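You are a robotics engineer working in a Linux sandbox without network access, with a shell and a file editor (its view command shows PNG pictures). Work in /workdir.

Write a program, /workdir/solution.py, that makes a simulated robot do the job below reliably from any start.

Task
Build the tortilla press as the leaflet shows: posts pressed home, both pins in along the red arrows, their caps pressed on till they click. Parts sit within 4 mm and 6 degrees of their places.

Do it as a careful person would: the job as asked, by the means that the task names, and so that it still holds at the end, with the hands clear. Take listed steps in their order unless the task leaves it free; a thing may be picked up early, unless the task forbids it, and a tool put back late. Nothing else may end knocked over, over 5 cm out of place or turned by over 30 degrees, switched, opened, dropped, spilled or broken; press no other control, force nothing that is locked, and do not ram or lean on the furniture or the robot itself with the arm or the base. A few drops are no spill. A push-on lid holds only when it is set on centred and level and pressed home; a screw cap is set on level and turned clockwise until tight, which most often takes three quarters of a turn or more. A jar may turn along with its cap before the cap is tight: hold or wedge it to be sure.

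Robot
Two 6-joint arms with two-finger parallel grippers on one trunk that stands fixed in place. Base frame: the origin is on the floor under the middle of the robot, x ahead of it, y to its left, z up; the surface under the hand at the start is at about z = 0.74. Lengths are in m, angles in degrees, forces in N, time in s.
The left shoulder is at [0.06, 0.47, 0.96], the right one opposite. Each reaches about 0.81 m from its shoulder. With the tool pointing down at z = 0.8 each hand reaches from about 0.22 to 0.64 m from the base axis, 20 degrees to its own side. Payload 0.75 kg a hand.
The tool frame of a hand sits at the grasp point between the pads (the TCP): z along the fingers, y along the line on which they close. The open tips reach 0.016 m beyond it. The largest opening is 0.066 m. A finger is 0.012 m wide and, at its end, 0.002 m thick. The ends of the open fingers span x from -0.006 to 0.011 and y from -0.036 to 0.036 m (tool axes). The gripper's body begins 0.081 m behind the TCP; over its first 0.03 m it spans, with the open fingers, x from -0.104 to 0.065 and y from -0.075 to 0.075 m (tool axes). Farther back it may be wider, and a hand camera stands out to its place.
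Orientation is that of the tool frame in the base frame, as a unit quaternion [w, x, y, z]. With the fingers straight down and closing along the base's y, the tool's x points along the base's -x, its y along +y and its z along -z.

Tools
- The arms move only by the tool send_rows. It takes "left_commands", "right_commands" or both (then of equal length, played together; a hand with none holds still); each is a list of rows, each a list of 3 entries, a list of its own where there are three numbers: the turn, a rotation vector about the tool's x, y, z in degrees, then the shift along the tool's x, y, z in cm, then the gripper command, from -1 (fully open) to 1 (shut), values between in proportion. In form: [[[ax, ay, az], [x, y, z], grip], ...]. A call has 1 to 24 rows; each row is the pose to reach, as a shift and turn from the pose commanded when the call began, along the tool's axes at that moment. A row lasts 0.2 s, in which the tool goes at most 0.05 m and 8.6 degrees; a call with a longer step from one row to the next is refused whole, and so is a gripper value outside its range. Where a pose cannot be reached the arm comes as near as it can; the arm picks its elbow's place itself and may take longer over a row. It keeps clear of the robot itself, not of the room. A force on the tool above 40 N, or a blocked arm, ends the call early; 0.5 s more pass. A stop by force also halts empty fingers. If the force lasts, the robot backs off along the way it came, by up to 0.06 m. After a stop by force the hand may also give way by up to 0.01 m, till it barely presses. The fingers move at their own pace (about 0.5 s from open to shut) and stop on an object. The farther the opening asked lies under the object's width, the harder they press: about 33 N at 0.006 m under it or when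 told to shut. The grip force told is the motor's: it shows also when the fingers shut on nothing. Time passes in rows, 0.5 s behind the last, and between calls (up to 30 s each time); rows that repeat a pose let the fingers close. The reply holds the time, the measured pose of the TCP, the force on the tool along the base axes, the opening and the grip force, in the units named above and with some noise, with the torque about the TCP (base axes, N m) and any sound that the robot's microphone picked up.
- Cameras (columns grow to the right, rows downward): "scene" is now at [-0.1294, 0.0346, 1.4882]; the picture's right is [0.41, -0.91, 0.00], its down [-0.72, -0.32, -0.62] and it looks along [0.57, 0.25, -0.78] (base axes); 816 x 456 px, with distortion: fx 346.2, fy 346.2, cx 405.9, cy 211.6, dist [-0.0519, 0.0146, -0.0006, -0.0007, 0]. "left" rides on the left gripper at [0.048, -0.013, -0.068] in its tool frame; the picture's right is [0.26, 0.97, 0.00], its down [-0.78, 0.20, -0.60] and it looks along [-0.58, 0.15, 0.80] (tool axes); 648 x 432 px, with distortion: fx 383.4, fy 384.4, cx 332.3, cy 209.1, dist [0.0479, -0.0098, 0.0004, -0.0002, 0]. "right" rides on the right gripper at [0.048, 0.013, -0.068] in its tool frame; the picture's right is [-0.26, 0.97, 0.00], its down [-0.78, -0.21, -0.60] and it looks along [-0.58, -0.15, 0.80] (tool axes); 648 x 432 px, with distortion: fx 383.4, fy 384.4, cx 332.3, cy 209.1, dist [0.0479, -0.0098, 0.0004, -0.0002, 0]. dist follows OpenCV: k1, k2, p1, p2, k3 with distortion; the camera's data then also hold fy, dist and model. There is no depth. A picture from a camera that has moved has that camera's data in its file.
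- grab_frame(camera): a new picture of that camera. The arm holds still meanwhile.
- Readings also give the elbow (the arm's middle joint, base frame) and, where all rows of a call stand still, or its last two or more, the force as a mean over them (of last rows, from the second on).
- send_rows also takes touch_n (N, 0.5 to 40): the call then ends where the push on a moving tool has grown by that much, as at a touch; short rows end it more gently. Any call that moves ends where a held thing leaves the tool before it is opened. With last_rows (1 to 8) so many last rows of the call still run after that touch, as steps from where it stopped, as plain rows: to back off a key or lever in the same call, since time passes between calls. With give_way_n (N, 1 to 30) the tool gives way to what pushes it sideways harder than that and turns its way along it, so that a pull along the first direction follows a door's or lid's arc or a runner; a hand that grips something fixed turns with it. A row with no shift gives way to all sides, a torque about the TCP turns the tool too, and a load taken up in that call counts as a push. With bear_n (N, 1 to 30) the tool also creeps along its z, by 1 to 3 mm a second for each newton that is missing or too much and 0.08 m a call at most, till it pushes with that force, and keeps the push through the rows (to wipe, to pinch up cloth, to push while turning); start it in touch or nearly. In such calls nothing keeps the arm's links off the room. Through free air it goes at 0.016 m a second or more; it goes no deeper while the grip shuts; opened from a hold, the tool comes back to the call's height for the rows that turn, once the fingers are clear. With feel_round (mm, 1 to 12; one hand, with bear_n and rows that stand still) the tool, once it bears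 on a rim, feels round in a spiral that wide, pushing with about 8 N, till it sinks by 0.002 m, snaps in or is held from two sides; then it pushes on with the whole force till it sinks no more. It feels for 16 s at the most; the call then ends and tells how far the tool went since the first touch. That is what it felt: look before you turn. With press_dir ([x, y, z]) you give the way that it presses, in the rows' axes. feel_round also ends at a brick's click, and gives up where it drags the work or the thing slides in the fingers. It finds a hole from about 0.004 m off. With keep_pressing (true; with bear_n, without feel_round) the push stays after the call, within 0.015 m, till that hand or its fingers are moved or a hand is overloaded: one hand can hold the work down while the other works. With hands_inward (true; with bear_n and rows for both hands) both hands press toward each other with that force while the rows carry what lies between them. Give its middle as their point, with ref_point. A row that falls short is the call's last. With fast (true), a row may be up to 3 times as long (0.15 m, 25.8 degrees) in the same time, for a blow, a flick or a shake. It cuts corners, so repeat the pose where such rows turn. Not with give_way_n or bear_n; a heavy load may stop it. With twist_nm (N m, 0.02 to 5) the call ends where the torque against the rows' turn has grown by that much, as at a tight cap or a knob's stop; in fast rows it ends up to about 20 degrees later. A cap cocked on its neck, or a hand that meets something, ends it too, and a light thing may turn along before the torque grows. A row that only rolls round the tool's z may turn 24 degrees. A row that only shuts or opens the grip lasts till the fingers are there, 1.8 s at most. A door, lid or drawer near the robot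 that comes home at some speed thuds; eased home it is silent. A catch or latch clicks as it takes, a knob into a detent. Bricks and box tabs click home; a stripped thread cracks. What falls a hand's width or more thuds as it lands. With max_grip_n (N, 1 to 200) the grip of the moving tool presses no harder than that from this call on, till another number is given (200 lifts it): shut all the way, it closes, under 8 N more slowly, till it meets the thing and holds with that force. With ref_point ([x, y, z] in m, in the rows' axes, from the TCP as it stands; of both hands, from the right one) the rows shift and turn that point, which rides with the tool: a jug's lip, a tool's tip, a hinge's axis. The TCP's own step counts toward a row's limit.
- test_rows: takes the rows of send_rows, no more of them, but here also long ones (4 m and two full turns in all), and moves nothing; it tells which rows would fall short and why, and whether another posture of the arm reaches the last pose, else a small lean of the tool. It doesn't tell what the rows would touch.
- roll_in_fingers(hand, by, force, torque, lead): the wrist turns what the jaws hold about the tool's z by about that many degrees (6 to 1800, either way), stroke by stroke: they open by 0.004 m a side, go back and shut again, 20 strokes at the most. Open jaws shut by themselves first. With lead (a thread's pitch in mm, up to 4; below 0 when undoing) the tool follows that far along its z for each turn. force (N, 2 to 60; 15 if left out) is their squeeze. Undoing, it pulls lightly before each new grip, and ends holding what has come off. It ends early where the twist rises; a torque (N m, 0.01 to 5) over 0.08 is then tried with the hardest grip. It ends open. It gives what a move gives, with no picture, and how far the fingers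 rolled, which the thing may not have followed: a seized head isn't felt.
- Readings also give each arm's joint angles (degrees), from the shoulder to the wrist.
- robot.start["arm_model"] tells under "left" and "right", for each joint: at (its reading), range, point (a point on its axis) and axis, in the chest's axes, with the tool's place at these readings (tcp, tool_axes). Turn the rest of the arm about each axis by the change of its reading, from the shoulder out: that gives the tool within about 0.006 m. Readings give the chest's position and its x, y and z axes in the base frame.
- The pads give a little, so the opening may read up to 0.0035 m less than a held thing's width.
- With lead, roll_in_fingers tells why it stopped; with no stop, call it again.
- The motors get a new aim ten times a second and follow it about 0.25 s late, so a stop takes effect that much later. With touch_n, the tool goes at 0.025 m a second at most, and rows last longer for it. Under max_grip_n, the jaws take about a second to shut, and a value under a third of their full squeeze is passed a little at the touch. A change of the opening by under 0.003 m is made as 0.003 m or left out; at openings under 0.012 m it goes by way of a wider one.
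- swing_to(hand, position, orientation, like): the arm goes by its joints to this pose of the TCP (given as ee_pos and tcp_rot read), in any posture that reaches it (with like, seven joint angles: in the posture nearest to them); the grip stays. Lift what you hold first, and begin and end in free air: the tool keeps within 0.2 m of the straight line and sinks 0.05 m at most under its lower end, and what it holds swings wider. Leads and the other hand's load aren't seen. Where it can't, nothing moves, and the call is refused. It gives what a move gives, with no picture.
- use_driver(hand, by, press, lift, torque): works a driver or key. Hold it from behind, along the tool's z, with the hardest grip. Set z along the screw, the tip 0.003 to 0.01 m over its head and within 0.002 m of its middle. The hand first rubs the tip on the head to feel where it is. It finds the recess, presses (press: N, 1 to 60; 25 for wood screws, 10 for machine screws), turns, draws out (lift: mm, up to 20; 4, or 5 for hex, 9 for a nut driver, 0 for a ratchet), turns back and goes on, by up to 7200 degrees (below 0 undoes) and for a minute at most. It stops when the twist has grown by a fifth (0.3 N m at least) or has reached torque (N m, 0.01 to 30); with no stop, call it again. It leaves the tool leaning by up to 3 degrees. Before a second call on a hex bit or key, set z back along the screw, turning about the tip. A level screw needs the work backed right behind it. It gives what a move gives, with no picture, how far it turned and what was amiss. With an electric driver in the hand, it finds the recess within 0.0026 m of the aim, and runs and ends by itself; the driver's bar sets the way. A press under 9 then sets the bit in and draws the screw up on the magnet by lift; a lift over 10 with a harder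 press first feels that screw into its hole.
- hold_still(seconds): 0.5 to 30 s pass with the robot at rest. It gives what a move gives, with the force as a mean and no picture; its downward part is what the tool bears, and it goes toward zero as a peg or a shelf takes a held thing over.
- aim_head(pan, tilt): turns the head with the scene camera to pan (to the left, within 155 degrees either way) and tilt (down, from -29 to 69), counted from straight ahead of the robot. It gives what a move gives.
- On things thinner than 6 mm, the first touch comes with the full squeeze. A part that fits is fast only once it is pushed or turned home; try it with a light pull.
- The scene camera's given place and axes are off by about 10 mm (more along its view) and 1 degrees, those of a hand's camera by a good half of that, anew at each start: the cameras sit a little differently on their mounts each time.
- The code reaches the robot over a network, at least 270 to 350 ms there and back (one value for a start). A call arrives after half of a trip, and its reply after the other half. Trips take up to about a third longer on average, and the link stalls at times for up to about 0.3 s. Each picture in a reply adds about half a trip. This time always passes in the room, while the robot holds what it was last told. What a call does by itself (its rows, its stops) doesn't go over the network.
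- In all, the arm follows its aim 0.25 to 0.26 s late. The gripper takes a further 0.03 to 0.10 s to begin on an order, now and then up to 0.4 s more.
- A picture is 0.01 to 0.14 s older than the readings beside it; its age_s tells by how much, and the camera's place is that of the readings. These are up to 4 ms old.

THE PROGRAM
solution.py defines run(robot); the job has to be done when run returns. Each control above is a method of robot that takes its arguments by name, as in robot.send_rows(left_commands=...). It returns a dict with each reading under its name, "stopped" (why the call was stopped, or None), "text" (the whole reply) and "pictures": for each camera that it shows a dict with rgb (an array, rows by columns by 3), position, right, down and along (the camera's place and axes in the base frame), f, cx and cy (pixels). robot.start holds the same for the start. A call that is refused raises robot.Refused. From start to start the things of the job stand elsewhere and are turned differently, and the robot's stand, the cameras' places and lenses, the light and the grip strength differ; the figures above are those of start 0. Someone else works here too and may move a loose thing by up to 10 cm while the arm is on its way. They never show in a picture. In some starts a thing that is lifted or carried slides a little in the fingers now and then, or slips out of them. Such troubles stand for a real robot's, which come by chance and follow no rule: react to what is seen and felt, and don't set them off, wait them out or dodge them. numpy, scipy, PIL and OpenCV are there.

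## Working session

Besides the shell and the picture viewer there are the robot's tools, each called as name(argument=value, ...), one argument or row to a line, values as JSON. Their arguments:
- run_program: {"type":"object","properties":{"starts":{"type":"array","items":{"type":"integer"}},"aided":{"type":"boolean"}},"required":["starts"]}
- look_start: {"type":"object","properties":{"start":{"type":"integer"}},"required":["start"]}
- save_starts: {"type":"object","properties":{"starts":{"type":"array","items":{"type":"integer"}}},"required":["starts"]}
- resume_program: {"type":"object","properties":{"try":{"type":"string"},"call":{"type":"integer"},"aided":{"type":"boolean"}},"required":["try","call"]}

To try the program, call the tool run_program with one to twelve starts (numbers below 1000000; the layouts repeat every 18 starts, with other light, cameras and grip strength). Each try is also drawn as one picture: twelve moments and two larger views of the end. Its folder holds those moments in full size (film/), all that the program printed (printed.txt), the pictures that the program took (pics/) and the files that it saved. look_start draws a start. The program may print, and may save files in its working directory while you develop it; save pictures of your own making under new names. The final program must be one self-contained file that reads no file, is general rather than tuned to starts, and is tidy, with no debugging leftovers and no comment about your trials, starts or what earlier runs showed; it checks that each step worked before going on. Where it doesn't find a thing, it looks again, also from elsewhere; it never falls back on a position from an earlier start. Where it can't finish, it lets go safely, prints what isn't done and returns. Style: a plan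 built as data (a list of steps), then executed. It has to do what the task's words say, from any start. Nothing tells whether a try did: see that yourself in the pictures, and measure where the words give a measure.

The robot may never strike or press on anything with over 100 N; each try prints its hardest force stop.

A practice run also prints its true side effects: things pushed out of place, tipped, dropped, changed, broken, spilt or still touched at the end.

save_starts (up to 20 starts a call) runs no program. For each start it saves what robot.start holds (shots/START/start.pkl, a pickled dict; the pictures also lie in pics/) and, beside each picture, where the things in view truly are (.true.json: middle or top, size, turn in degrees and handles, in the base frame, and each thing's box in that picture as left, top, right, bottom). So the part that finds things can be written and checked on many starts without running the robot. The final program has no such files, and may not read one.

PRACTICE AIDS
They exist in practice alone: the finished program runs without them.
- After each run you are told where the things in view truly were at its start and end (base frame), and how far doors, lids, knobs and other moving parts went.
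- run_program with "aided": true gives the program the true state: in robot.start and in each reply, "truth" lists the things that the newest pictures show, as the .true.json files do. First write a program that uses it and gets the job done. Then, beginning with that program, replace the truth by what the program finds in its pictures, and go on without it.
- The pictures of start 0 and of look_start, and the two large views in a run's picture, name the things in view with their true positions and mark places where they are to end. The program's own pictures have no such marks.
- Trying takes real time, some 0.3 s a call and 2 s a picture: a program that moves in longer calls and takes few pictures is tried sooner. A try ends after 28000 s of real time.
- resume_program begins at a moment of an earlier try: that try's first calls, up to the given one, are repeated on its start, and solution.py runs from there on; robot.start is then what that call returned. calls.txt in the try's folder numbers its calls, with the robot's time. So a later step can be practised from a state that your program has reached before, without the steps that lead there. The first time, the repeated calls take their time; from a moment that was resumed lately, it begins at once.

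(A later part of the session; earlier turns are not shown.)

```bash
cd /workdir && cat dev/devrt.py; cat dev/lg; cat dev/mont.py; cat dev/dry.py
```

```text
# development runtime: logging, overlays, truth
import pickle, sys, traceback, os, functools, time as _time
np.set_printoptions(suppress=True, linewidth=200, precision=4)
LOG = open('log.txt', 'w'); DEPTH = [0]; REC = [None]; T0 = _time.process_time()
def say(*a):
    r = REC[0]
    _print(f'#{r.n if r else 0:<4}' + ' ' * DEPTH[0], *a, file=LOG); LOG.flush()
_print = print
def print(*a):
    _print(f'#{REC[0].n}', *a); say('PRINT', *a); e = sys.exc_info()[1]
    if e is not None and not isinstance(e, Trouble): say(traceback.format_exc()); _print('BUG', traceback.format_exc()[-400:])
class Rec:
    def __init__(s, robot):
        s.r = robot; s.log = []; s.start = robot.start; s.Refused = robot.Refused; s.last = robot.start; s.n = 0; s.truth = robot.start.get('truth'); s.b = None
        s.log.append(('start', {}, s.strip(robot.start))); REC[0] = s
    def strip(s, r):
        d = {k: v for k, v in r.items() if k != 'pictures'}
        d['pictures'] = {c: {k: v for k, v in p.items() if k != 'rgb'} for c, p in r.get('pictures', {}).items()}
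        return d
    def __getattr__(s, n):
        def f(**k):
            s.n += 1
            try: r = getattr(s.r, n)(**k)
            except s.Refused as e:
                s.log.append((n, k, str(e))); say('REFUSED', n, e); raise
            s.log.append((n, k, s.strip(r)))
            if 'left_ee_pos' in r: s.last = r
            if n == 'grab_frame': s.truth = r.get('truth')
            if r.get('stopped'): say('STOPPED', r['stopped'])
            for l in r.get('text', '').split('\n'):
                if l and not l.startswith(('time', 'left_', 'right_', 'chest', 'head pan', 'left joints', 'right joints', 'stopped', 'stops so far')) and n != 'grab_frame': say('TEXT', l[:200])
            return r
        return f
    def save(s): pickle.dump(s.log, open('log.pkl', 'wb'))
def overlay(p, n):
    im = cv2.convertScaleAbs(p.rgb[:, :, ::-1], alpha=1.3)
    for f in p.fits.values():
        if not hasattr(f, 'edges'): continue
        for uv, g in zip(f.edges.uv, f.good):
            x, y = np.rint(uv).astype(int)
            if 0 <= x < im.shape[1] and 0 <= y < im.shape[0]: im[y:y + 2, x:x + 2] = (0, 255, 0) if g > .4 else (255, 0, 255)
    if p.size[0] < 700: im = cv2.rotate(im, cv2.ROTATE_180)
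    cv2.putText(im, f'{n} {p.camera[:5]}', (3, 14), 0, .5, (0, 255, 255), 1)
    cv2.imwrite(f'v{n:04d}.jpg', im, [cv2.IMWRITE_JPEG_QUALITY, 85])
def mm(T): return (twist_of(T) * [1e3, 1e3, 1e3, 57.3, 57.3, 57.3]).round(1)
def kind_of(n):
    return next((k for k in ('base', 'plate', 'lever', 'rest', 'short post', 'tall post', 'pin', 'cap') if k in n), None)
MID = {'base': (0, 0, .017), 'plate': (0, .021, .021), 'lever': (0, .1275, .011), 'short post': (0, 0, .014), 'tall post': (0, 0, .025), 'pin': (.040, 0, 0), 'cap': (.01, 0, 0), 'rest': (0, 0, .008)}
def truth_err(b, name):
    t = b.robot.truth; w = b.world
    if not t or name not in w.kind: return ''
    c = move(w.at(name), MID[KIT[name]]); cs = [np.array(x['centre']) for x in t if kind_of(x['name']) == KIT[name]]
    if not cs: return ''
    return 'err ' + str(((c - min(cs, key=lambda x: norm(x - c))) * 1e3).round(1))
_spot = Looker.spot
def spot(self, picture, name, stays=False):
    before = self.world.at(name, picture.camera)
    r = _spot(self, picture, name, stays); f = picture.fits[name]
    if r is not None:
        say(f'{picture.camera[:5]} {name}: {r} seen {f.seen:.0f} sh {f.share:.2f} su {getattr(f, "surprise", 0):.0f}', mm(inv(before) @ f.T), truth_err(self, name))
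        overlay(picture, self.robot.n)
    else: say(f'{picture.camera[:5]} {name}: unseen')
    return r
Looker.spot = spot
_find = Looker.find
def find(self, picture, name, thorough=False):
    r = _find(self, picture, name, thorough)
    say('find', picture.camera[:5], name, thorough, r, *((f'sh {picture.fits[name].share:.2f}', mm(self.world.at(name)), truth_err(self, name)) if r else ())); overlay(picture, self.robot.n); return r
Looker.find = find
def brief(x):
    if isinstance(x, Place): return x.kind + str((x.goal[:3, 3] * 1e3).round())
    if isinstance(x, Grasps): return 'G' + str(mm(x.poses[0]).round()) if len(x.poses) == 1 else 'G*'
    if isinstance(x, np.ndarray): return str(mm(x).round()) if x.shape == (4, 4) else str(x.round(3 if abs(x).max(initial=0) < 3 else 0)) if x.size < 8 else '[..]'
    if isinstance(x, (float, np.floating)): return f'{x:.4g}'
    if isinstance(x, (list, tuple)): return '(' + ' '.join(map(brief, x)) + ')'
    if isinstance(x, dict): return '{' + ' '.join(map(str, x)) + '}'
    if callable(x) or isinstance(x, Shape): return '.'
    return str(x)
def trace(cls, name, after=None, before=True):
    if not hasattr(cls, name): return
    f = getattr(cls, name)
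    @functools.wraps(f)
    def g(self, *a, **k):
        if before: say('>', name, *[brief(x)[:90] for x in a], *[f'{n}={brief(v)[:40]}' for n, v in k.items()])
        DEPTH[0] += before; t = _time.process_time()
        try: r = f(self, *a, **k)
        finally: DEPTH[0] -= before
        if after: say('<', name, after(self, r, *a), f'cpu {_time.process_time() - t:.1f}' if _time.process_time() - t > 1 else '')
        return r
    setattr(cls, name, g)
def feel(b, side):
    r = b.robot.last
    return f"{side} p {(b.world.at(side)[:3, 3] * 1e3).round(1)} F {r.get(side + '_ft_force')} op {b.arms[side].opening}"
def stand(b, name, place):
    o, a, d = b.standing(name, place); T = b.world.at(name, 'base')
    return f'out {o * 1e3:.1f} aside {a * 1e3:.1f} deg {d:.1f} {mm(inv(nearest_goal(place, T)) @ T)}'
for n in 'survey take_stock seek confirm close_on back_off let_go pick set_down pass_over pick_for bring draw_in set_aside centre_base slide_base stand_aside lift_and_centre make_room press_briskly lay_down_and_forget line_up offer enter regrip begin finish recover steady check_press empty_hand'.split(): trace(Builder, n)
for n in 'transfers by_table by_air best_slide'.split(): trace(Builder, n, lambda s, r, *a: brief(r[0]), False)
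trace(Builder, 'take_view', lambda s, r, *a: r, False)
trace(Builder, 'route', lambda s, r, *a: f'{a[0]} {len(r)} {r[-1].round()}', False)
trace(Builder, 'settle', lambda s, r, *a: f'{r * 1e3:.2f}', False)
trace(Builder, 'hold', lambda s, r, side, name, g: f'{feel(s, side)} off {mm(s.world.local[name] @ g.poses[0])}', False)
trace(Builder, 'inspect', lambda s, r, c, name, place: stand(s, name, place), False)
trace(Builder, 'advance', lambda s, r, side, name, place, *a: f'{brief(a[:2])} met {r:.1f} {stand(s, name, place)} {feel(s, side)}', False)
trace(Builder, 'push', lambda s, r, loads, *a: ' | '.join(f'{brief(l[1])} {feel(s, side)}' for side, l in loads.items()), False)
trace(Builder, 'picks', lambda s, r, side, name, *a: f'{side} {name} {r.costs.min():.1f} n {np.isfinite(r.costs).sum()}', False)
trace(Builder, 'placings', lambda s, r, side, name, *a: f'{side} {name} {r.costs.min():.1f} n {np.isfinite(r.costs).sum()}', False)
def keep(b, index):
    d = dict(b.__dict__); d.pop('robot'); d['seats'] = {n: tuple(p) for n, p in d['seats'].items()}; d['at_work'] = None
    d['fixtures'] = [(T, s.__dict__) for T, s in d['fixtures']]; d['world'] = d['world'].__dict__; d['arms'] = {s: a.__dict__ for s, a in d['arms'].items()}
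    pickle.dump((index, b.robot.n, d), open(f'state{index:02d}_{b.robot.n}.pkl', 'wb'))
def restore(robot, blob):
    index, robot.n, d = blob['state']; robot.start = blob['start']; b = Builder.__new__(Builder)
    def make(cls, dd): o = cls(); o.__dict__.update(dd); return o
    d['fixtures'] = [(T, make(Shape, s)) for T, s in d['fixtures']]; d['world'] = make(World, d['world']); d['arms'] = {s: make(Arm, a) for s, a in d['arms'].items()}
    d['seats'] = {n: Place(*p) for n, p in d.get('seats', {}).items()}
    b.__dict__.update(d); b.robot = robot
    return b, index
_carry = carry_out
def carry_out(builder, label, *a):
    if label not in [s[0] for s in PLAN]: return _carry(builder, label, *a)
    index = [s[0] for s in PLAN].index(label); REC[0].b = builder
    try: keep(builder, index)
    except Exception: say('KEEP FAILED', traceback.format_exc())
    say(f'======== {index} {label}  t={builder.robot.last.get("time")} cpu={_time.process_time() - T0:.0f}')
    if index >= STOP_AT: raise SystemExit
    return _carry(builder, label, *a)
STOP_AT = 99; RESUME = None
_run = run
def run(robot):
    robot = Rec(robot)
    try:
        if RESUME:
            import base64, zlib
            b, index = restore(robot, pickle.loads(zlib.decompress(base64.b64decode(RESUME))))
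            pickle.dump(dict(robot.start), open('start.pkl', 'wb'))
            build(b, PLAN[index:])
        else:
            pickle.dump(dict(robot.start), open('start.pkl', 'wb')); _run(robot)
    except SystemExit: pass
    except Exception: say(traceback.format_exc()); _print(traceback.format_exc()[-500:])
    finally: robot.save(); say('END', robot.last.get('time'), f'cpu={_time.process_time() - T0:.0f}')
_take_in = Looker.take_in
def take_in(self, picture, name, fit, *a):
    _take_in(self, picture, name, fit, *a)
    say('take_in', picture.camera[:5], name, f'seen {fit.seen:.0f} sh {fit.share:.2f} merit {fit.merit:.1f}', 'axis', self.world.at(name)[:3, 0].round(2), truth_err(self, name)); overlay(picture, self.robot.n)
Looker.take_in = take_in
_make_out = Looker.make_out
def make_out(self, name):
    global locate
    say('> make_out', name); real = locate; got = []
    def spy(*a):
        f = real(*a); got.append(f.merit)
        if len(got) % 14 == 0: say('  merits', np.maximum(got[-14:], -5).round().astype(int))
        return f
    locate = spy
    try: _make_out(self, name)
    finally: locate = real
Looker.make_out = make_out
_tally = Fit.tally
def tally(self, shape, edges, seen, good): self.edges, self.good = edges, good; _tally(self, shape, edges, seen, good)
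Fit.tally = tally
def _rays(self, pixels):
    K = np.array([[self.focal[0], 0, self.centre[0]], [0, self.focal[1], self.centre[1]], [0, 0, 1]])
    xy = cv2.undistortPoints(np.asarray(pixels, float).reshape(-1, 1, 2), K, self.dist)[:, 0]
    return np.c_[xy, np.ones(len(xy))]
Picture.rays = _rays
#!/bin/bash
# usage: lg run from to [grep -v pattern]
d=$(ls -d /workdir/runs/$1* | head -1)
awk -F'[# ]' -v a=$2 -v b=$3 '$2>=a && $2<=b' $d/log.txt | grep -v -E "${4:-scene .*(True|unseen)|unseen|< route|< picks|> confirm|> back_off|take_view True|^#[0-9]+ +(left|right) +(base|short post|tall post|plate|lever)[ 12]*: True.* su [0-9] }" | sed -E 's/ +/ /g; s/\[ /[/g; s/ \]/]/g' | cut -c1-${W:-170}
import cv2,sys,numpy as np,os
def mont(fs,out,cols=2,scale=1,rot=True):
    ims=[]
    for f in fs:
        im=cv2.imread(f) if isinstance(f,str) else f
        if rot and isinstance(f,str) and "scene" not in f and not f.endswith("jpg"): im=cv2.rotate(im,cv2.ROTATE_180)
        im=cv2.resize(im,None,fx=scale,fy=scale,interpolation=cv2.INTER_AREA if scale<1 else cv2.INTER_CUBIC)
        if isinstance(f,str): cv2.putText(im,os.path.basename(f)[:-4],(3,14),0,.5,(0,255,255),1)
        ims.append(im)
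    H=max(i.shape[0] for i in ims);W=max(i.shape[1] for i in ims)
    ims=[np.pad(i,((0,H-i.shape[0]),(0,W-i.shape[1]),(0,0))) for i in ims]
    while len(ims)%cols: ims.append(ims[0]*0)
    cv2.imwrite(out,np.vstack([np.hstack(ims[i:i+cols]) for i in range(0,len(ims),cols)]))
if __name__=='__main__':
    mont([f for f in sys.argv[4:] if __import__("os").path.exists(f)],sys.argv[1],int(sys.argv[2]),float(sys.argv[3]))
# dry run: ideal arms, ideal sight; tests the planning on the layouts
import pickle,json,numpy as np,sys,os,glob,types,subprocess,cv2
def load(tag):
    os.makedirs(f'/tmp/dry/{tag}',exist_ok=True);os.chdir(f'/tmp/dry/{tag}')
    src=''.join(l for f in sorted(glob.glob('/workdir/src/[a-z]_*.py')) for l in open(f) if not (l.startswith('from ') and l.rstrip().endswith('import *')))
    src+='\n'+open('/workdir/dev/devrt.py').read();open('sol.py','w').write(src)
    sys.path.insert(0,os.getcwd());import sol;return sol
class Refused(Exception): pass
def tpose(S,x):
    n=x['name'];c=np.array(x['centre']);y=x['yaw'];pose,Rz,Ry,shift=S.pose,S.Rz,S.Ry,S.shift
    if 'base' in n or 'rest' in n: return pose(None,[c[0],c[1],.74])@Rz(y)
    if 'plate' in n: return pose(None,[c[0],c[1],.74])@Rz(y)@shift(y=-.021)
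    if 'lever' in n: return pose(None,[c[0],c[1],.74])@Rz(y)@shift(y=-.1275)
    if 'post' in n: return pose(None,[c[0],c[1],.75])@Rz(y)@Ry(-90)@shift(z=-(x['size'][2]/2-.02))
class Fake:
    Refused=Refused
    def __init__(s,S,n):
        s.S=S;s.start=pickle.load(open(f'/workdir/shots/{n}/start.pkl','rb'))
        s.q={h:np.delete(s.start[h+'_joint angles'],2) for h in S.SIDES};s.op={h:.066 for h in S.SIDES};s.t=0;s.block={h:0 for h in S.SIDES}
    def reply(s):
        S=s.S;r=dict(stopped=None,text='',time=round(s.t,1),pictures={})
        for h in S.SIDES:
            T=S.tool_at(h,s.q[h]);r.update({h+'_ee_pos':T[:3,3],h+'_tcp_rot':np.roll(S.Rotation.from_matrix(T[:3,:3]).as_quat(),1),h+'_joint angles':np.insert(s.q[h],2,0),h+'_opening':round(s.op[h],4),h+'_finger_force':0,h+'_ft_force':[0,0,0],h+'_ft_torque':[0,0,0]})
        return r
    def send_rows(s,**k):
        S=s.S
        for h in S.SIDES:
            T=S.tool_at(h,s.q[h]);rows=k.get(h+'_commands',[]);assert len(rows)<=24;L=T
            for a,p,g in rows:
                P=T@S.twist(np.r_[np.array(p)/100,np.radians(a)]);d,e=S.gap(L,P);L=P;assert d<=.05 and e<=8.6,(d,e)
                c=S.joints_near(h,P,s.q[h]);assert np.isfinite(c).all()
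                if ((c<S.LOWEST-1)|(c>S.HIGHEST+1)).any(): S.say('LIMIT',h,c.round())
                s.q[h]=c;o=(1-g)/2*.066
                if o>s.block[h]+.002: s.block[h]=0
                s.op[h]=max(o,s.block[h]);s.t+=.2
        s.t+=.85;return s.reply()
    def swing_to(s,hand,position,orientation,like): s.q[hand]=np.delete(like,2);s.t+=2.5;return s.reply()
    def hold_still(s,seconds): s.t+=seconds;return s.reply()
    def aim_head(s,pan,tilt): s.t+=1;return s.reply()
    def grab_frame(s,camera): s.t+=.6;s.pics+=1;return dict(pictures={},text='')
    pics=0
def setup(S,n):
    fake=Fake(S,n%18);B=S.Builder;S.lag=lambda *a,**k:np.zeros(6)
    d=glob.glob(f'/workdir/runs/00[78]_start{n%18+18}')[0]
    def snap(self,camera):
        self.call('grab_frame',camera=camera);return types.SimpleNamespace(camera=camera+' camera',fits={})
    def spot(self,p,name,stays=False): p.fits[name]=types.SimpleNamespace(share=1,seen=100);return True
    def survey(self):
        self.park();w=self.world
        dd=json.load(open(d+'/pics/005_scene.json'));dd['rgb']=cv2.imread(d+'/pics/005_scene.png')[:,:,::-1].copy();p=S.Picture(dd);w.head=p.told;self.map_room(p)
        things={(x['name'],tuple(x['centre'])):x for x in pickle.load(open(d+'/truth.pkl','rb'))}
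        for c in ('scene','left','right'):
            for x in json.load(open(f'/workdir/shots/{n%18}/pics/000_{c}.true.json'))['things']:
                same=[y for y in things.values() if y['name']==x['name']]
                if len(same)<1+('post' in x['name']) and all(np.linalg.norm(np.subtract(y['centre'],x['centre']))>.01 for y in same): things[(x['name'],tuple(x['centre']))]=x
        count={}
        for x in things.values():
            k=S.kind_of(x['name'])
            if k and k not in('pin','cap'):
                count[k]=count.get(k,0)+1;T=tpose(S,x);w.put(k+(f' {count[k]}' if 'post' in k else ''),T,S.level(T,1,1),None,k)
        for name,(k,T) in S.ON_REST.items(): w.put(name,T,S.spread(1,1),'rest',k)
        miss=[k for k in S.KIT if k not in w.kind]
        if miss: S.print('missing',miss)
    close=B.close_on
    def close_on(self,side,name,grasp,*a,**k):
        grip=self.set_grip
        def g(sd,o,**k):
            if o==0: fake.block[sd]=grasp.widths[0]-.001
            return grip(sd,o,**k)
        self.set_grip=g
        try: return close(self,side,name,grasp,*a,**k)
        finally: del self.set_grip
    push=B.push
    def push_(self,loads,*a): self.heard+="snap";return push(self,loads,*a)
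    B.snap,B.spot,B.survey,B.close_on,B.push=snap,spot,survey,close_on,push_
    S.keep=lambda b,i:pickle.dump((i,0,{k:v for k,v in b.__dict__.items() if k!='robot'}),open(f'dry{i:02d}.pkl','wb'))
    return fake
def reload(n,i):
    S=load(f'{n}x');fake=setup(S,n);_,_,d=pickle.load(open(f'/tmp/dry/{n}/dry{i:02d}.pkl','rb'))
    b=S.Builder.__new__(S.Builder);b.__dict__.update(d);b.robot=S.Rec(fake);fake.q=dict(b.world.q);return S,b
if __name__=='__main__':
    if len(sys.argv)>2 or sys.argv[1]=='all':
        from concurrent.futures import ThreadPoolExecutor
        def job(n): print(subprocess.run([sys.executable,__file__,str(n)],capture_output=True,text=True,env=dict(os.environ,OMP_NUM_THREADS='1',OPENBLAS_NUM_THREADS='1')).stdout.strip(),flush=True)
        list(ThreadPoolExecutor(2).map(job,range(18) if sys.argv[1]=='all' else sys.argv[1:]))
    else:
        n=int(sys.argv[1]);S=load(n);fake=setup(S,n);S.TRIES=2;S.PLAN[0]=(S.PLAN[0][0],S.Builder.survey);S.Builder.lay_down_and_forget=lambda s:None;out=[];S._print=lambda *a,**k:print(*a,**k) if k else out.append(' '.join(map(str,a)))
        S.run(fake);t=open('log.txt').read();b=S.REC[0].b
        print(n,f't={fake.t:.0f} calls={S.REC[0].n} pics={fake.pics}',t.split()[-1],'base',S.mm(b.world.at('base'))[[0,1,5]].round(),*[f'{k}={t.count(v)}' for k,v in dict(slide='close_on left base',slide_r='close_on right base',down='> set_down',air='> pass_over',drag='> draw_in',blind='take_view False',limit='LIMIT').items() if t.count(v)],'|',' | '.join(o[:110] if not 'Traceback' in o and 'File' not in o else o for o in out))
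def real(run,i):
    f=glob.glob(f'/workdir/runs/{run}/state{i:02d}_*.pkl')[0];n=int(run.split('start')[1])
    S=load(f'{n}r');fake=setup(S,n)
    b,_=S.restore(S.Rec(fake),dict(state=pickle.load(open(f,'rb')),start=fake.start));fake.q=dict(b.world.q)
    for s,a in b.arms.items(): a.aim=b.world.q[s].copy();a.drift*=0;fake.op[s]=a.opening
    return S,b
```

```bash
cd /workdir && P=runs/024_start126/pics; python3 dev/mont.py /tmp/m.png 2 1 $P/195_right.png $P/203_right.png $P/208_right.png $P/216_right.png $P/192_scene.png $P/218_scene.png; P=runs/024_start108/pics; ls $P | grep png | tr '\n' ' ' | cut -c1-1500; cat > /tmp/drags.sh <<'E'
for f in runs/*/log.txt; do n=$(grep -c '> draw_in' $f); [ $n -gt 0 ] && echo "$f $n $(grep -c 'did not come along' $f)"; done
E
bash /tmp/drags.sh; grep -l 'come along' runs/*/printed.txt
```

```text
000_left.png 000_right.png 000_scene.png 005_scene.png 008_left.png 010_left.png 013_left.png 017_right.png 019_right.png 022_right.png 024_scene.png 028_left.png 030_left.png 041_left.png 044_scene.png 045_scene.png 049_right.png 059_right.png 063_right.png 065_right.png 072_right.png 076_right.png 080_left.png 082_left.png 091_left.png 098_left.png 103_right.png 104_left.png 107_right.png 108_left.png 111_right.png 112_left.png 123_right.png 124_left.png 127_scene.png 130_right.png 139_right.png 141_scene.png 144_right.png 147_scene.png 150_right.png 160_right.png 163_scene.png 166_right.png 174_right.png 177_right.png 185_right.png 188_right.png 191_right.png 195_right.png 198_right.png 203_left.png 204_right.png 209_left.png 210_right.png 214_left.png 215_right.png 226_left.png 227_right.png 230_scene.png 233_right.png 235_right.png 240_right.png 244_right.png 247_left.png 248_right.png 253_left.png 254_right.png 258_left.png 259_right.png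 262_left.png 263_right.png 270_left.png 271_right.png 280_left.png 281_right.png 284_scene.png 287_right.png 289_right.png 294_right.png 299_right.png 302_left.png 303_right.png 310_left.png 311_right.png 313_left.png 314_right.png 318_left.png 319_right.png 323_left.png 324_right.png 333_left.png 334_right.png 338_scene.png 341_left.png 343_left.png 348_left.png 353_left.png 358_right.png 359_left.png 366_right.png 367_left.png 369_right.png 370_left.png 372_right.png 373_left.png 383_right.png 384_left.png 387_scene.png 390_right.png 
runs/010_start27/log.txt 3 0
runs/011_start36/log.txt 92 0
runs/011_start42/log.txt 7 0
runs/011_start44/log.txt 64 0
runs/011_start46/log.txt 1 0
runs/011_start47/log.txt 1 0
runs/012_start50/log.txt 1 0
runs/012_start54/log.txt 3 0
runs/012_start57/log.txt 2 1
runs/012_start62/log.txt 2 0
runs/012_start65/log.txt 1 0
runs/013_start56/log.txt 7 0
runs/013_start70/log.txt 2 0
runs/013_start72/log.txt 3 0
runs/013_start75/log.txt 1 0
runs/013_start80/log.txt 2 0
runs/017_start68/log.txt 1 0
runs/018_start64/log.txt 2 0
runs/018_start66/log.txt 1 0
runs/018_start68/log.txt 1 0
runs/019_start61/log.txt 5 0
runs/019_start63/log.txt 2 1
runs/019_start66/log.txt 3 1
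runs/019_start67/log.txt 4 0
runs/020_start82/log.txt 1 0
runs/020_start83/log.txt 1 0
runs/020_start88/log.txt 1 0
runs/020_start90/log.txt 3 0
runs/020_start93/log.txt 1 0
runs/020_start98/log.txt 2 0
runs/025_start101/log.txt 1 0
runs/025_start108/log.txt 3 0
runs/025_start111/log.txt 1 0
runs/025_start119/log.txt 1 0
runs/025_start126/log.txt 3 0
runs/012_start57/printed.txt
runs/019_start63/printed.txt
runs/019_start66/printed.txt
runs/024_start108/printed.txt
runs/024_start126/printed.txt
```

View /tmp/m.png

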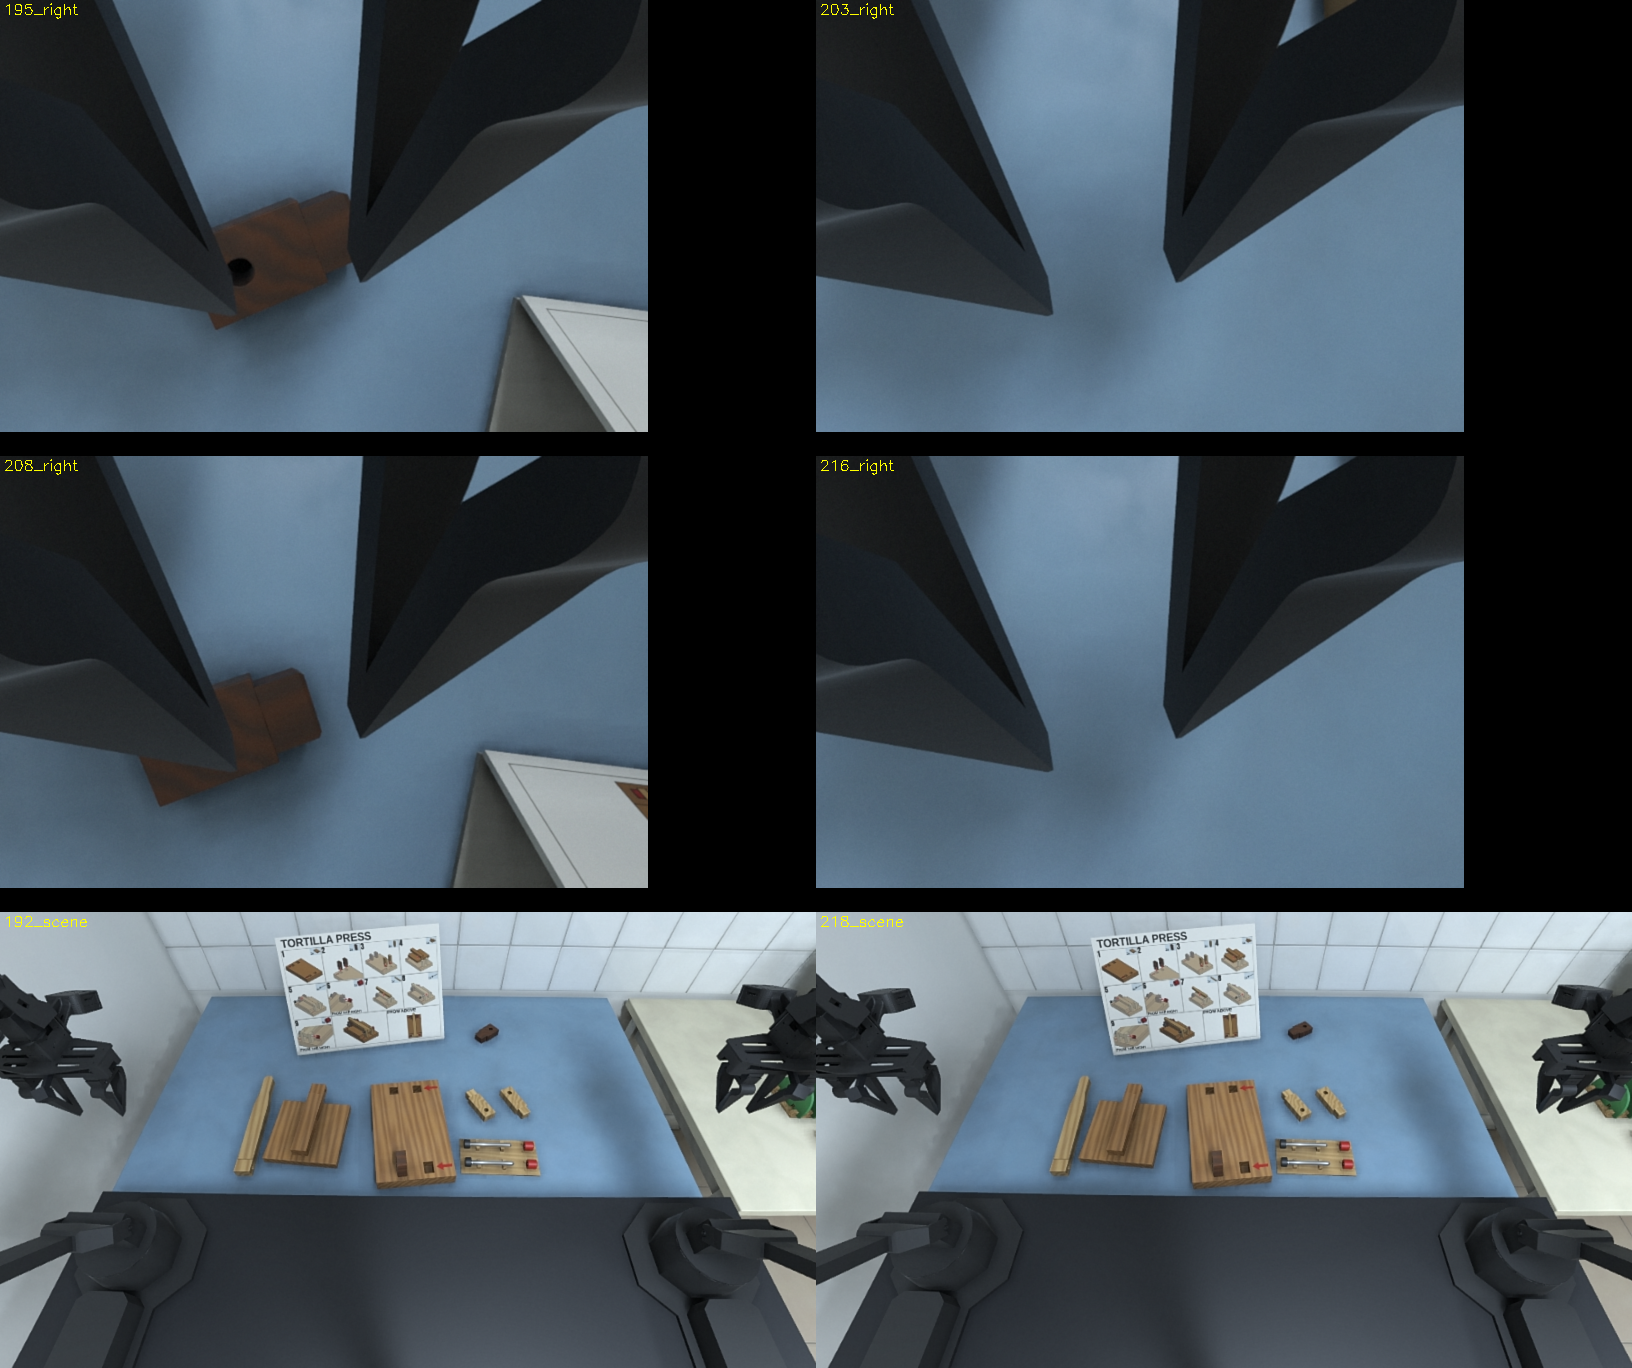

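```bash
cd /workdir && for r in 025_start126 025_start108 020_start90 019_start63 019_start66 012_start57; do echo "=== $r"; grep -n -A14 '> draw_in' runs/$r/log.txt | grep -v -E 'picks|route|unseen' | sed -E 's/ +/ /g' | cut -c1-170 | head -40; done; grep -n "def \|^[A-Z_, ]* =" src/c_arms.py src/e_find.py
```

```text
=== 025_start126
136:#36 > draw_in short post 1
--
383:#129 > draw_in short post 2
--
457:#140 > draw_in short post 2
=== 025_start108
152:#47 > draw_in short post 1
--
450:#101 > draw_in short post 2
--
526:#111 > draw_in short post 2
=== 020_start90
136:#36 > draw_in short post 1
--
342:#122 > draw_in short post 2
--
417:#132 > draw_in short post 2
=== 019_start63
395:#162 > draw_in cap 2
--
589:#255 > draw_in cap 2
=== 019_start66
221:#71 > draw_in cap 1
235-#73 > confirm right cap 1
--
272:#92 > draw_in cap 1
--
309:#113 > draw_in cap 1
=== 012_start57
80:#22 > draw_in short post 2
--
169:#35 > draw_in short post 2
src/c_arms.py:5:SIDES = {'left': -1, 'right': 1}
src/c_arms.py:6:OTHER = {'left': 'right', 'right': 'left'}
src/c_arms.py:7:UPPER, SKEW, FORE, REACH = np.hypot(0.3, 0.06), np.degrees(np.arctan2(0.3, 0.06)), 0.3, 0.1998
src/c_arms.py:8:LOWEST, HIGHEST = np.array([[-170, -98, 21, -168, -99, -168], [170, 64, 168, 168, 120, 168]])
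src/c_arms.py:9:WIDEST = 0.066
src/c_arms.py:11:FINGER = [(-0.0004, 0.0098, 0.0, 0.001, 0.0158), (-0.018, 0.0195, 0.0047, 0.0233, -0.034),
src/c_arms.py:14:HOUSING = [(-0.035, 0.04, 0.075, -0.081, -0.111), (-0.104, -0.03, 0.035, -0.081, -0.14),
src/c_arms.py:18:def shoulder(side):
src/c_arms.py:22:def links(side, q):
src/c_arms.py:32:def tool_at(side, q):
src/c_arms.py:36:def jacobian(side, q):
src/c_arms.py:43:def joints_for(side, T, flip):
src/c_arms.py:52:    M = Ry(rise - b) @ Rz(-azimuth) @ T @ Ry(-90)
src/c_arms.py:59:def joints_near(side, T, q):
src/c_arms.py:65:def finger_rings(opening, s):
src/c_arms.py:69:def finger_shape(opening):
src/c_arms.py:79:def housed(shape):
src/c_arms.py:86:def hand_shape(millimetres):
src/c_arms.py:97:def hand(opening):
src/c_arms.py:101:def bar(x0, x1, y, z0, z1):
src/c_arms.py:105:LIMBS = {1: bar(0.08, UPPER + 0.03, 0.045, -0.04, 0.06), 2: bar(-0.03, FORE + 0.025, 0.042, -0.035, 0.035)}
src/c_arms.py:106:BULK = housed(Shape())
src/c_arms.py:107:TRUNK = bar(-0.3, 0.188, 0.62, 0.6, 0.826)
src/c_arms.py:108:AMPLE = 0.05
src/c_arms.py:111:def arm_bodies(side, q, opening):
src/c_arms.py:117:def clearance(bodies, obstacles, floor=True):
src/e_find.py:5:BLUE, UNKNOWN = 6, 7
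src/e_find.py:6:PITCH = 0.003
src/e_find.py:7:MAP_X, MAP_Y = np.meshgrid(np.arange(0.12, 1.1, PITCH), np.arange(-0.85, 0.85, PITCH), indexing='ij')
src/e_find.py:9:LOOKS = np.array([[-0.2, 0.93, 0.025], [0.05, 0.78, 0.04], [-0.5, 0.68, -0.07], [-0.2, 1.1, -0.37], [0.3, 0.34, 0],
src/e_find.py:11:LOOKS_SPREAD = np.array([[0.5, 0.17, 0.04], [0.5, 0.15, 0.04], [0.45, 0.2, 0.04], [0.5, 0.3, 0.12], [0.4, 0.11, 0.04],
src/e_find.py:13:GLARE = np.float32([0.7, 0.33, 0])
src/e_find.py:16:def materials(picture):
src/e_find.py:28:def from_above(picture, view, image, height):
src/e_find.py:36:def stencil(polygons, radius):
src/e_find.py:45:def matched(image, kernel):
src/e_find.py:49:def table_top(picture, view):
src/e_find.py:58:def leaflet_foot(picture, view, table):
src/e_find.py:75:def lying(kind, turned):
src/e_find.py:81:POST_RESTS = [Ry(-90), Rx(90), Rx(180), Rx(0)]
src/e_find.py:82:RESTS = {kind: [lying(kind, turned) for turned in ways] for kind, ways in {
src/e_find.py:87:def coloured_solids(kind, rest):
src/e_find.py:93:def sightings(picture, view, explained, allowed, kind, rest, height):
```

```bash
cd /workdir && cat src/c_arms.py src/e_find.py; cat /tmp/j95.py; sed -n 170,215p runs/024_start126/calls.txt | tr '\n' ';'
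```

```text
from b_shapes import *

# ---------------------------------------------------------------- the arms

SIDES = {'left': -1, 'right': 1}
OTHER = {'left': 'right', 'right': 'left'}
UPPER, SKEW, FORE, REACH = np.hypot(0.3, 0.06), np.degrees(np.arctan2(0.3, 0.06)), 0.3, 0.1998
LOWEST, HIGHEST = np.array([[-170, -98, 21, -168, -99, -168], [170, 64, 168, 168, 120, 168]])
WIDEST = 0.066
# In tool axes: a finger's sections as x0, x1, y0, y1, z, and the boxes of the gripper's body as x0, x1, y, z0, z1.
FINGER = [(-0.0004, 0.0098, 0.0, 0.001, 0.0158), (-0.018, 0.0195, 0.0047, 0.0233, -0.034),
          (-0.018, 0.0275, 0.0047, 0.036, -0.039), (-0.026, 0.033, 0.006, 0.040, -0.05),
          (-0.03, 0.033, 0.007, 0.041, -0.081)]
HOUSING = [(-0.035, 0.04, 0.075, -0.081, -0.111), (-0.104, -0.03, 0.035, -0.081, -0.14),
           (0.03, 0.066, 0.035, -0.056, -0.1), (-0.04, 0.04, 0.045, -0.111, -0.2)]


def shoulder(side):
    return np.array([0.06, -SIDES[side] * 0.47, 0.96])


def links(side, q):
    """Frames at the six joints and at the tool."""
    q, s = np.moveaxis(np.asarray(q, float), -1, 0), SIDES[side]
    frames = [pose(None, shoulder(side)) @ Rz(s * q[0])]
    for step in (Ry(q[1] - SKEW), shift(UPPER) @ Ry(q[2] - 90 + SKEW), shift(FORE) @ Rx(s * q[3]), Ry(q[4]),
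                 Rx(s * q[5]), shift(REACH) @ Ry(90)):
        frames.append(frames[-1] @ step)
    return frames


def tool_at(side, q):
    return links(side, q)[-1]


def jacobian(side, q):
    """The tool's twist, in its own axes, for a radian of each joint."""
    frames, s = links(side, q), SIDES[side]
    axes = np.array([F[:3, :3] @ a for F, a in zip(frames, (s * Z, Y, Y, s * X, Y, s * X))])
    return adjoint(inv(frames[-1])) @ np.c_[np.cross([F[:3, 3] for F in frames[:6]], axes), axes].T


def joints_for(side, T, flip):
    """Joint angles for tool poses, with the wrist bent one way (1) or the other (-1); NaN out of reach."""
    s = SIDES[side]
    wrist = T[..., :3, 3] - REACH * T[..., :3, 2] - shoulder(side)
    d = norm(wrist, axis=-1)
    azimuth = np.degrees(np.arctan2(wrist[..., 1], wrist[..., 0]))
    rise = np.degrees(np.arcsin(wrist[..., 2] / d))
    with np.errstate(invalid='ignore'):
        a, b = [np.degrees(np.arccos((u * u + d * d - v * v) / (2 * u * d))) for u, v in ((UPPER, FORE), (FORE, UPPER))]
    M = Ry(rise - b) @ Rz(-azimuth) @ T @ Ry(-90)
    return np.stack([s * azimuth, SKEW - rise - a, 90 - SKEW + a + b,
                     s * np.degrees(np.arctan2(flip * M[..., 1, 0], -flip * M[..., 2, 0])),
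                     flip * np.degrees(np.arccos(np.clip(M[..., 0, 0], -1, 1))),
                     s * np.degrees(np.arctan2(flip * M[..., 0, 1], flip * M[..., 0, 2]))], -1)


def joints_near(side, T, q):
    both = np.stack([joints_for(side, T, flip) for flip in (1, -1)])
    both = q + wrap(both - q)
    return np.where((abs(both[0] - q).sum(-1) <= abs(both[1] - q).sum(-1))[..., None], both[0], both[1])


def finger_rings(opening, s):
    return [ring(x0, x1, s * (opening / 2 + y0), s * (opening / 2 + y1), z) for x0, x1, y0, y1, z in FINGER]


def finger_shape(opening):
    """The outline of the fingertips, as the hand's own camera sees it."""
    shape = Shape()
    for s in (-1, 1):
        shape.loft(finger_rings(opening, s)[:2], BLACK, 0.001)
    shape.done().rows[:, 12] = ROUND
    shape.rows = shape.rows[shape.rows[:, 2] > -0.02]
    return shape


def housed(shape):
    for x0, x1, y, z0, z1 in HOUSING:
        shape.loft([ring(x0, x1, -y, y, z) for z in (z0, z1)], BLACK, 0.02)
    return shape.done()


@lru_cache(None)
def hand_shape(millimetres):
    shape = Shape()
    for s in (-1, 1):
        rings = finger_rings(millimetres / 1000, s)
        shape.loft(rings[:2], BLACK, 0.005).loft(rings[1:4], BLACK, 0.02).loft(rings[3:], BLACK, 0.02)
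    points = np.vstack([housed(shape).points, shape.rows[:, :3]])
    tips = points[:, 2] > -0.03
    shape.skin = np.vstack([thin(points[tips], 0.005), thin(points[~tips], 0.02)])
    return shape


def hand(opening):
    return hand_shape(int(round(opening * 1000)))


def bar(x0, x1, y, z0, z1):
    return Shape().loft([ring(x0, x1, -y, y, z) for z in (z0, z1)], BLACK, 0.03).done()


LIMBS = {1: bar(0.08, UPPER + 0.03, 0.045, -0.04, 0.06), 2: bar(-0.03, FORE + 0.025, 0.042, -0.035, 0.035)}
BULK = housed(Shape())
TRUNK = bar(-0.3, 0.188, 0.62, 0.6, 0.826)
AMPLE = 0.05


def arm_bodies(side, q, opening):
    """The hand and the limbs of an arm, as pairs of a pose and a shape."""
    frames = links(side, q)
    return [(frames[-1], hand(opening))] + [(frames[i], shape) for i, shape in LIMBS.items()]


def clearance(bodies, obstacles, floor=True):
    """The least room, up to AMPLE, between moving bodies (many poses each) and fixed ones."""
    least = np.full(len(bodies[0][0]), AMPLE)
    for T, shape in bodies:
        if floor:
            least = np.minimum(least, (shape.skin @ T[:, 2, :3].T + T[:, 2, 3]).min(0) - TABLE)
        for place, other in obstacles:
            rel = inv(place) @ T
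            close = outside(move(rel, shape.middle), other.solids) < shape.radius + AMPLE
            near = np.flatnonzero(close & (least > -0.004))
            if len(near):
                rel = rel[near].astype(np.float32)
                least[near] = np.min([least[near], outside(move(rel, shape.skin), other.solids).min(1),
                                      outside(move(inv(rel), other.skin), shape.solids).min(1)], 0)
    return least
from d_see import *

# ---------------------------------------------------------------- finding things by their colour

BLUE, UNKNOWN = 6, 7
PITCH = 0.003
MAP_X, MAP_Y = np.meshgrid(np.arange(0.12, 1.1, PITCH), np.arange(-0.85, 0.85, PITCH), indexing='ij')
# Brightness and hues of oak, pine, walnut, red, steel or paper, black and the table, and their spreads.
LOOKS = np.array([[-0.2, 0.93, 0.025], [0.05, 0.78, 0.04], [-0.5, 0.68, -0.07], [-0.2, 1.1, -0.37], [0.3, 0.34, 0],
                  [-0.8, 0.3, 0], [0, 0.03, 0]], np.float32)
LOOKS_SPREAD = np.array([[0.5, 0.17, 0.04], [0.5, 0.15, 0.04], [0.45, 0.2, 0.04], [0.5, 0.3, 0.12], [0.4, 0.11, 0.04],
                         [0.35, 0.14, 0.04], [0.5, 0.11, 0.04]], np.float32)
GLARE = np.float32([0.7, 0.33, 0])


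def materials(picture):
    """For each pixel, how likely it shows each material; the two light woods count as one."""
    if picture.colours is None:
        off = picture.map(0.5)[:, :, None] - LOOKS
        d = np.min([np.sum(((off - glare * (GLARE - LOOKS)) / LOOKS_SPREAD) ** 2, -1) + 4 * glare
                    for glare in (0, 0.35)], 0)
        p = np.exp(-0.5 * (d - d.min(-1, keepdims=True)))
        picture.colours = p = p / p.sum(-1, keepdims=True)
        p[..., OAK] = p[..., PINE] = p[..., OAK] + p[..., PINE]
    return picture.colours


def from_above(picture, view, image, height):
    """An image of the picture's size as a map of the level plane at that height; zero where it is not seen."""
    points = move(view, np.stack([MAP_X, MAP_Y, np.full_like(MAP_X, height)], -1).astype(np.float32))
    uv = picture.project(points).astype(np.float32)
    ahead = norm(points[..., :2], axis=-1) < 1.55 * points[..., 2]
    return cv2.remap(image.astype(np.float32), uv[..., 0], uv[..., 1], cv2.INTER_LINEAR) * ahead


def stencil(polygons, radius):
    """Convex outlines, in m round the middle, drawn at the map's pitch."""
    half = int(radius / PITCH) + 7
    fine = np.zeros((6 * half + 3,) * 2, np.uint8)
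    for points in polygons:
        cv2.fillConvexPoly(fine, cv2.convexHull(np.rint(3 * (points[:, 1::-1] / PITCH + half) + 1).astype(np.int32)), 1)
    return cv2.resize(fine.astype(np.float32), (2 * half + 1,) * 2, interpolation=cv2.INTER_AREA)


def matched(image, kernel):
    return cv2.filter2D(image, -1, kernel, borderType=cv2.BORDER_CONSTANT)


def table_top(picture, view):
    """The least and greatest x and y of the table's top, as far as it shows."""
    blue = from_above(picture, view, materials(picture)[..., BLUE], TABLE) > 0.7
    _, labels, stats, _ = cv2.connectedComponentsWithStats(cv2.erode(blue.astype(np.uint8), np.ones((5, 5))))
    top = np.isin(labels, 1 + np.flatnonzero(stats[1:, cv2.CC_STAT_AREA] > 0.25 * stats[1:, cv2.CC_STAT_AREA].max()))
    x, y = MAP_X[top.sum(1) > 0.2 / PITCH, 0], MAP_Y[0, top.sum(0) > 0.15 / PITCH]
    return np.array([[x.min() + 0.01, y.min()], [x.max(), y.max()]])


def leaflet_foot(picture, view, table):
    """The pose of the line on which the leaflet stands, or None."""
    light, warmth, _ = np.moveaxis(picture.map(0.5), -1, 0)
    paper = from_above(picture, view, (light > -0.15) & (warmth > 0.18) & (warmth < 0.66), TABLE)
    paper = (2 * paper - 1) * (MAP_X < table[1, 0]) * (MAP_Y > table[0, 1]) * (MAP_Y < table[1, 1])
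    found = []
    for yaw in range(-30, 31, 3):
        sheet = stencil([move(Rz(yaw), ring(0, 0.1, -0.21, 0.21, 0))], 0.26)
        round_it = stencil([move(Rz(yaw), ring(-0.03, 0.03, -0.24, 0.24, 0))], 0.26)
        weights = np.where(sheet > 0, sheet * (0.25 + round_it), -round_it)
        score = matched(paper, weights / abs(weights).sum())
        i = score.argmax()
        found.append((score.flat[i], yaw, MAP_X.flat[i], MAP_Y.flat[i]))
    score, yaw, x, y = max(found)
    return shift(x, y, TABLE) @ Rz(yaw) if score > 0.25 else None


def lying(kind, turned):
    """A part turned so, on a surface at the origin."""
    points = move(turned, SHAPES[kind].points)
    return pose(None, -np.r_[(points.min(0) + points.max(0))[:2] / 2, points[:, 2].min()]) @ turned


POST_RESTS = [Ry(-90), Rx(90), Rx(180), Rx(0)]
RESTS = {kind: [lying(kind, turned) for turned in ways] for kind, ways in {
    'base': [Rx(0)], 'plate': [Rx(0)], 'rest': [Rx(0)], 'lever': [Rx(0), Ry(90)], 'short post': POST_RESTS,
    'tall post': POST_RESTS, 'pin': [Ry(3.7)], 'cap': [Rx(0), Ry(-90), Ry(90)]}.items()}


def coloured_solids(kind, rest):
    """Corners and material of the solids that a part shows; the rest is known by what lies on it."""
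    bodies = [(kind, rest)] + [(other, rest @ T) for other, T in ON_REST.values() if kind == 'rest']
    return [(move(T, corners), stuff) for k, T in bodies for corners, stuff in zip(SHAPES[k].corners, SHAPES[k].stuffs)]


def sightings(picture, view, explained, allowed, kind, rest, height):
    """Places where a part, lying so at that height, would account for colours that nothing known does.

    Gives pairs of a score, up to 1, and the part's pose."""
    colours, radius, solids = materials(picture), SHAPES[kind].radius, coloured_solids(kind, rest)
    expected = np.take_along_axis(colours, np.minimum(explained, BLUE)[..., None].astype(int), -1)[..., 0]
    crop = np.ix_(allowed.any(1), allowed.any(0))
    x, y, maps = MAP_X[crop], MAP_Y[crop], {}
    for stuff in dict.fromkeys(stuff for _, stuff in solids):
        above = 0.6 * next(corners[:, 2].max() for corners, s in solids if s == stuff)
        own = colours[..., stuff]
        gain = np.where(explained == BLUE, own - 0.25 * (1 - own) - 0.75 * expected, own - expected)
        maps[stuff] = (from_above(picture, view, gain * (explained != UNKNOWN), height + above) * allowed)[crop]
    yaws = np.arange(0, 360, 5 if radius > 0.08 else 10 if radius > 0.02 else 30)
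    scores = np.zeros((len(yaws),) + x.shape, np.float32)
    for score, yaw in zip(scores, yaws):
        covered = 0
        for stuff in list(maps)[::-1]:
            inside = stencil([move(Rz(yaw), corners) for corners, s in solids if s == stuff], radius)
            fringe = cv2.dilate(inside, np.ones((9, 9))) - cv2.dilate(inside, np.ones((3, 3)))
            score += matched(maps[stuff], inside * (1 - covered)) - 0.4 * matched(np.maximum(maps[stuff], 0), fringe)
            covered = np.maximum(covered, inside)
        score /= covered.sum()
    found, best = [], scores.max(0)
    least = max(0.15, 0.6 * best.max())
    for _ in range(3):
        distance = np.hypot(x - x.flat[best.argmax()], y - y.flat[best.argmax()])
        near = np.flatnonzero(distance < 0.006 + 0.25 * radius)
        local = scores.reshape(len(yaws), -1)[:, near]
        top, where = local.max(1), near[local.argmax(1)]
        crests = (top >= np.roll(top, 1)) & (top >= np.roll(top, -1))
        peaks = np.flatnonzero(crests & (top > max(least, top.max() - 0.2)))
        for i in range(len(yaws)) if kind == 'cap' and len(peaks) else peaks[np.argsort(-top[peaks])][:4]:
            found.append((float(top[i]), shift(x.flat[where[i]], y.flat[where[i]], height) @ Rz(yaws[i]) @ rest))
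        best = np.where(distance < 0.012 + 0.5 * radius, -1, best)
        if best.max() < least:
            break
    return found
import sys;sys.path.insert(0,'/workdir/dev');from dry import *
S=load('f');np.set_printoptions(suppress=True,linewidth=200,precision=2)
run,side,a,b=sys.argv[1],sys.argv[2],int(sys.argv[3]),int(sys.argv[4])
L=pickle.load(open(f'/workdir/runs/{run}/log.pkl','rb'));aim=None
for i,(n,k,r) in enumerate(L[:b]):
    if n=='swing_to' and k['hand']==side and not isinstance(r,str): aim=np.delete(k['like'],2);q=np.delete(r[side+'_joint angles'],2)
    if n=='send_rows' and side+'_commands' in k and aim is not None:
        T=S.tool_at(side,aim);qs=[S.joints_near(side,T@S.twist(np.r_[np.array(p)/100,np.radians(t)]),aim) for t,p,g in k[side+'_commands']]
        new=np.delete(r[side+'_joint angles'],2)
        if i>=a: print(i,len(qs),'lead',qs[-2]-aim,'end',qs[-1]-aim,'moved',new-q,'q-aim',new-qs[-1],'F',r[side+'_ft_force'],r['stopped'] or '')
        aim,q=qs[-1],new
170 307.8 s send_rows;171 308.1 s grab_frame;172 313.9 s swing_to;173 314.2 s grab_frame;174 317.7 s send_rows;175 320.8 s swing_to;176 321.1 s grab_frame;177 323.0 s send_rows;178 325.4 s send_rows;179 327.4 s send_rows;180 332.4 s send_rows;181 334.8 s send_rows;182 336.5 s send_rows;183 336.8 s grab_frame;184 342.6 s swing_to;185 342.9 s grab_frame;186 345.6 s grab_frame;187 347.5 s grab_frame;188 349.5 s grab_frame;189 351.4 s grab_frame;
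```

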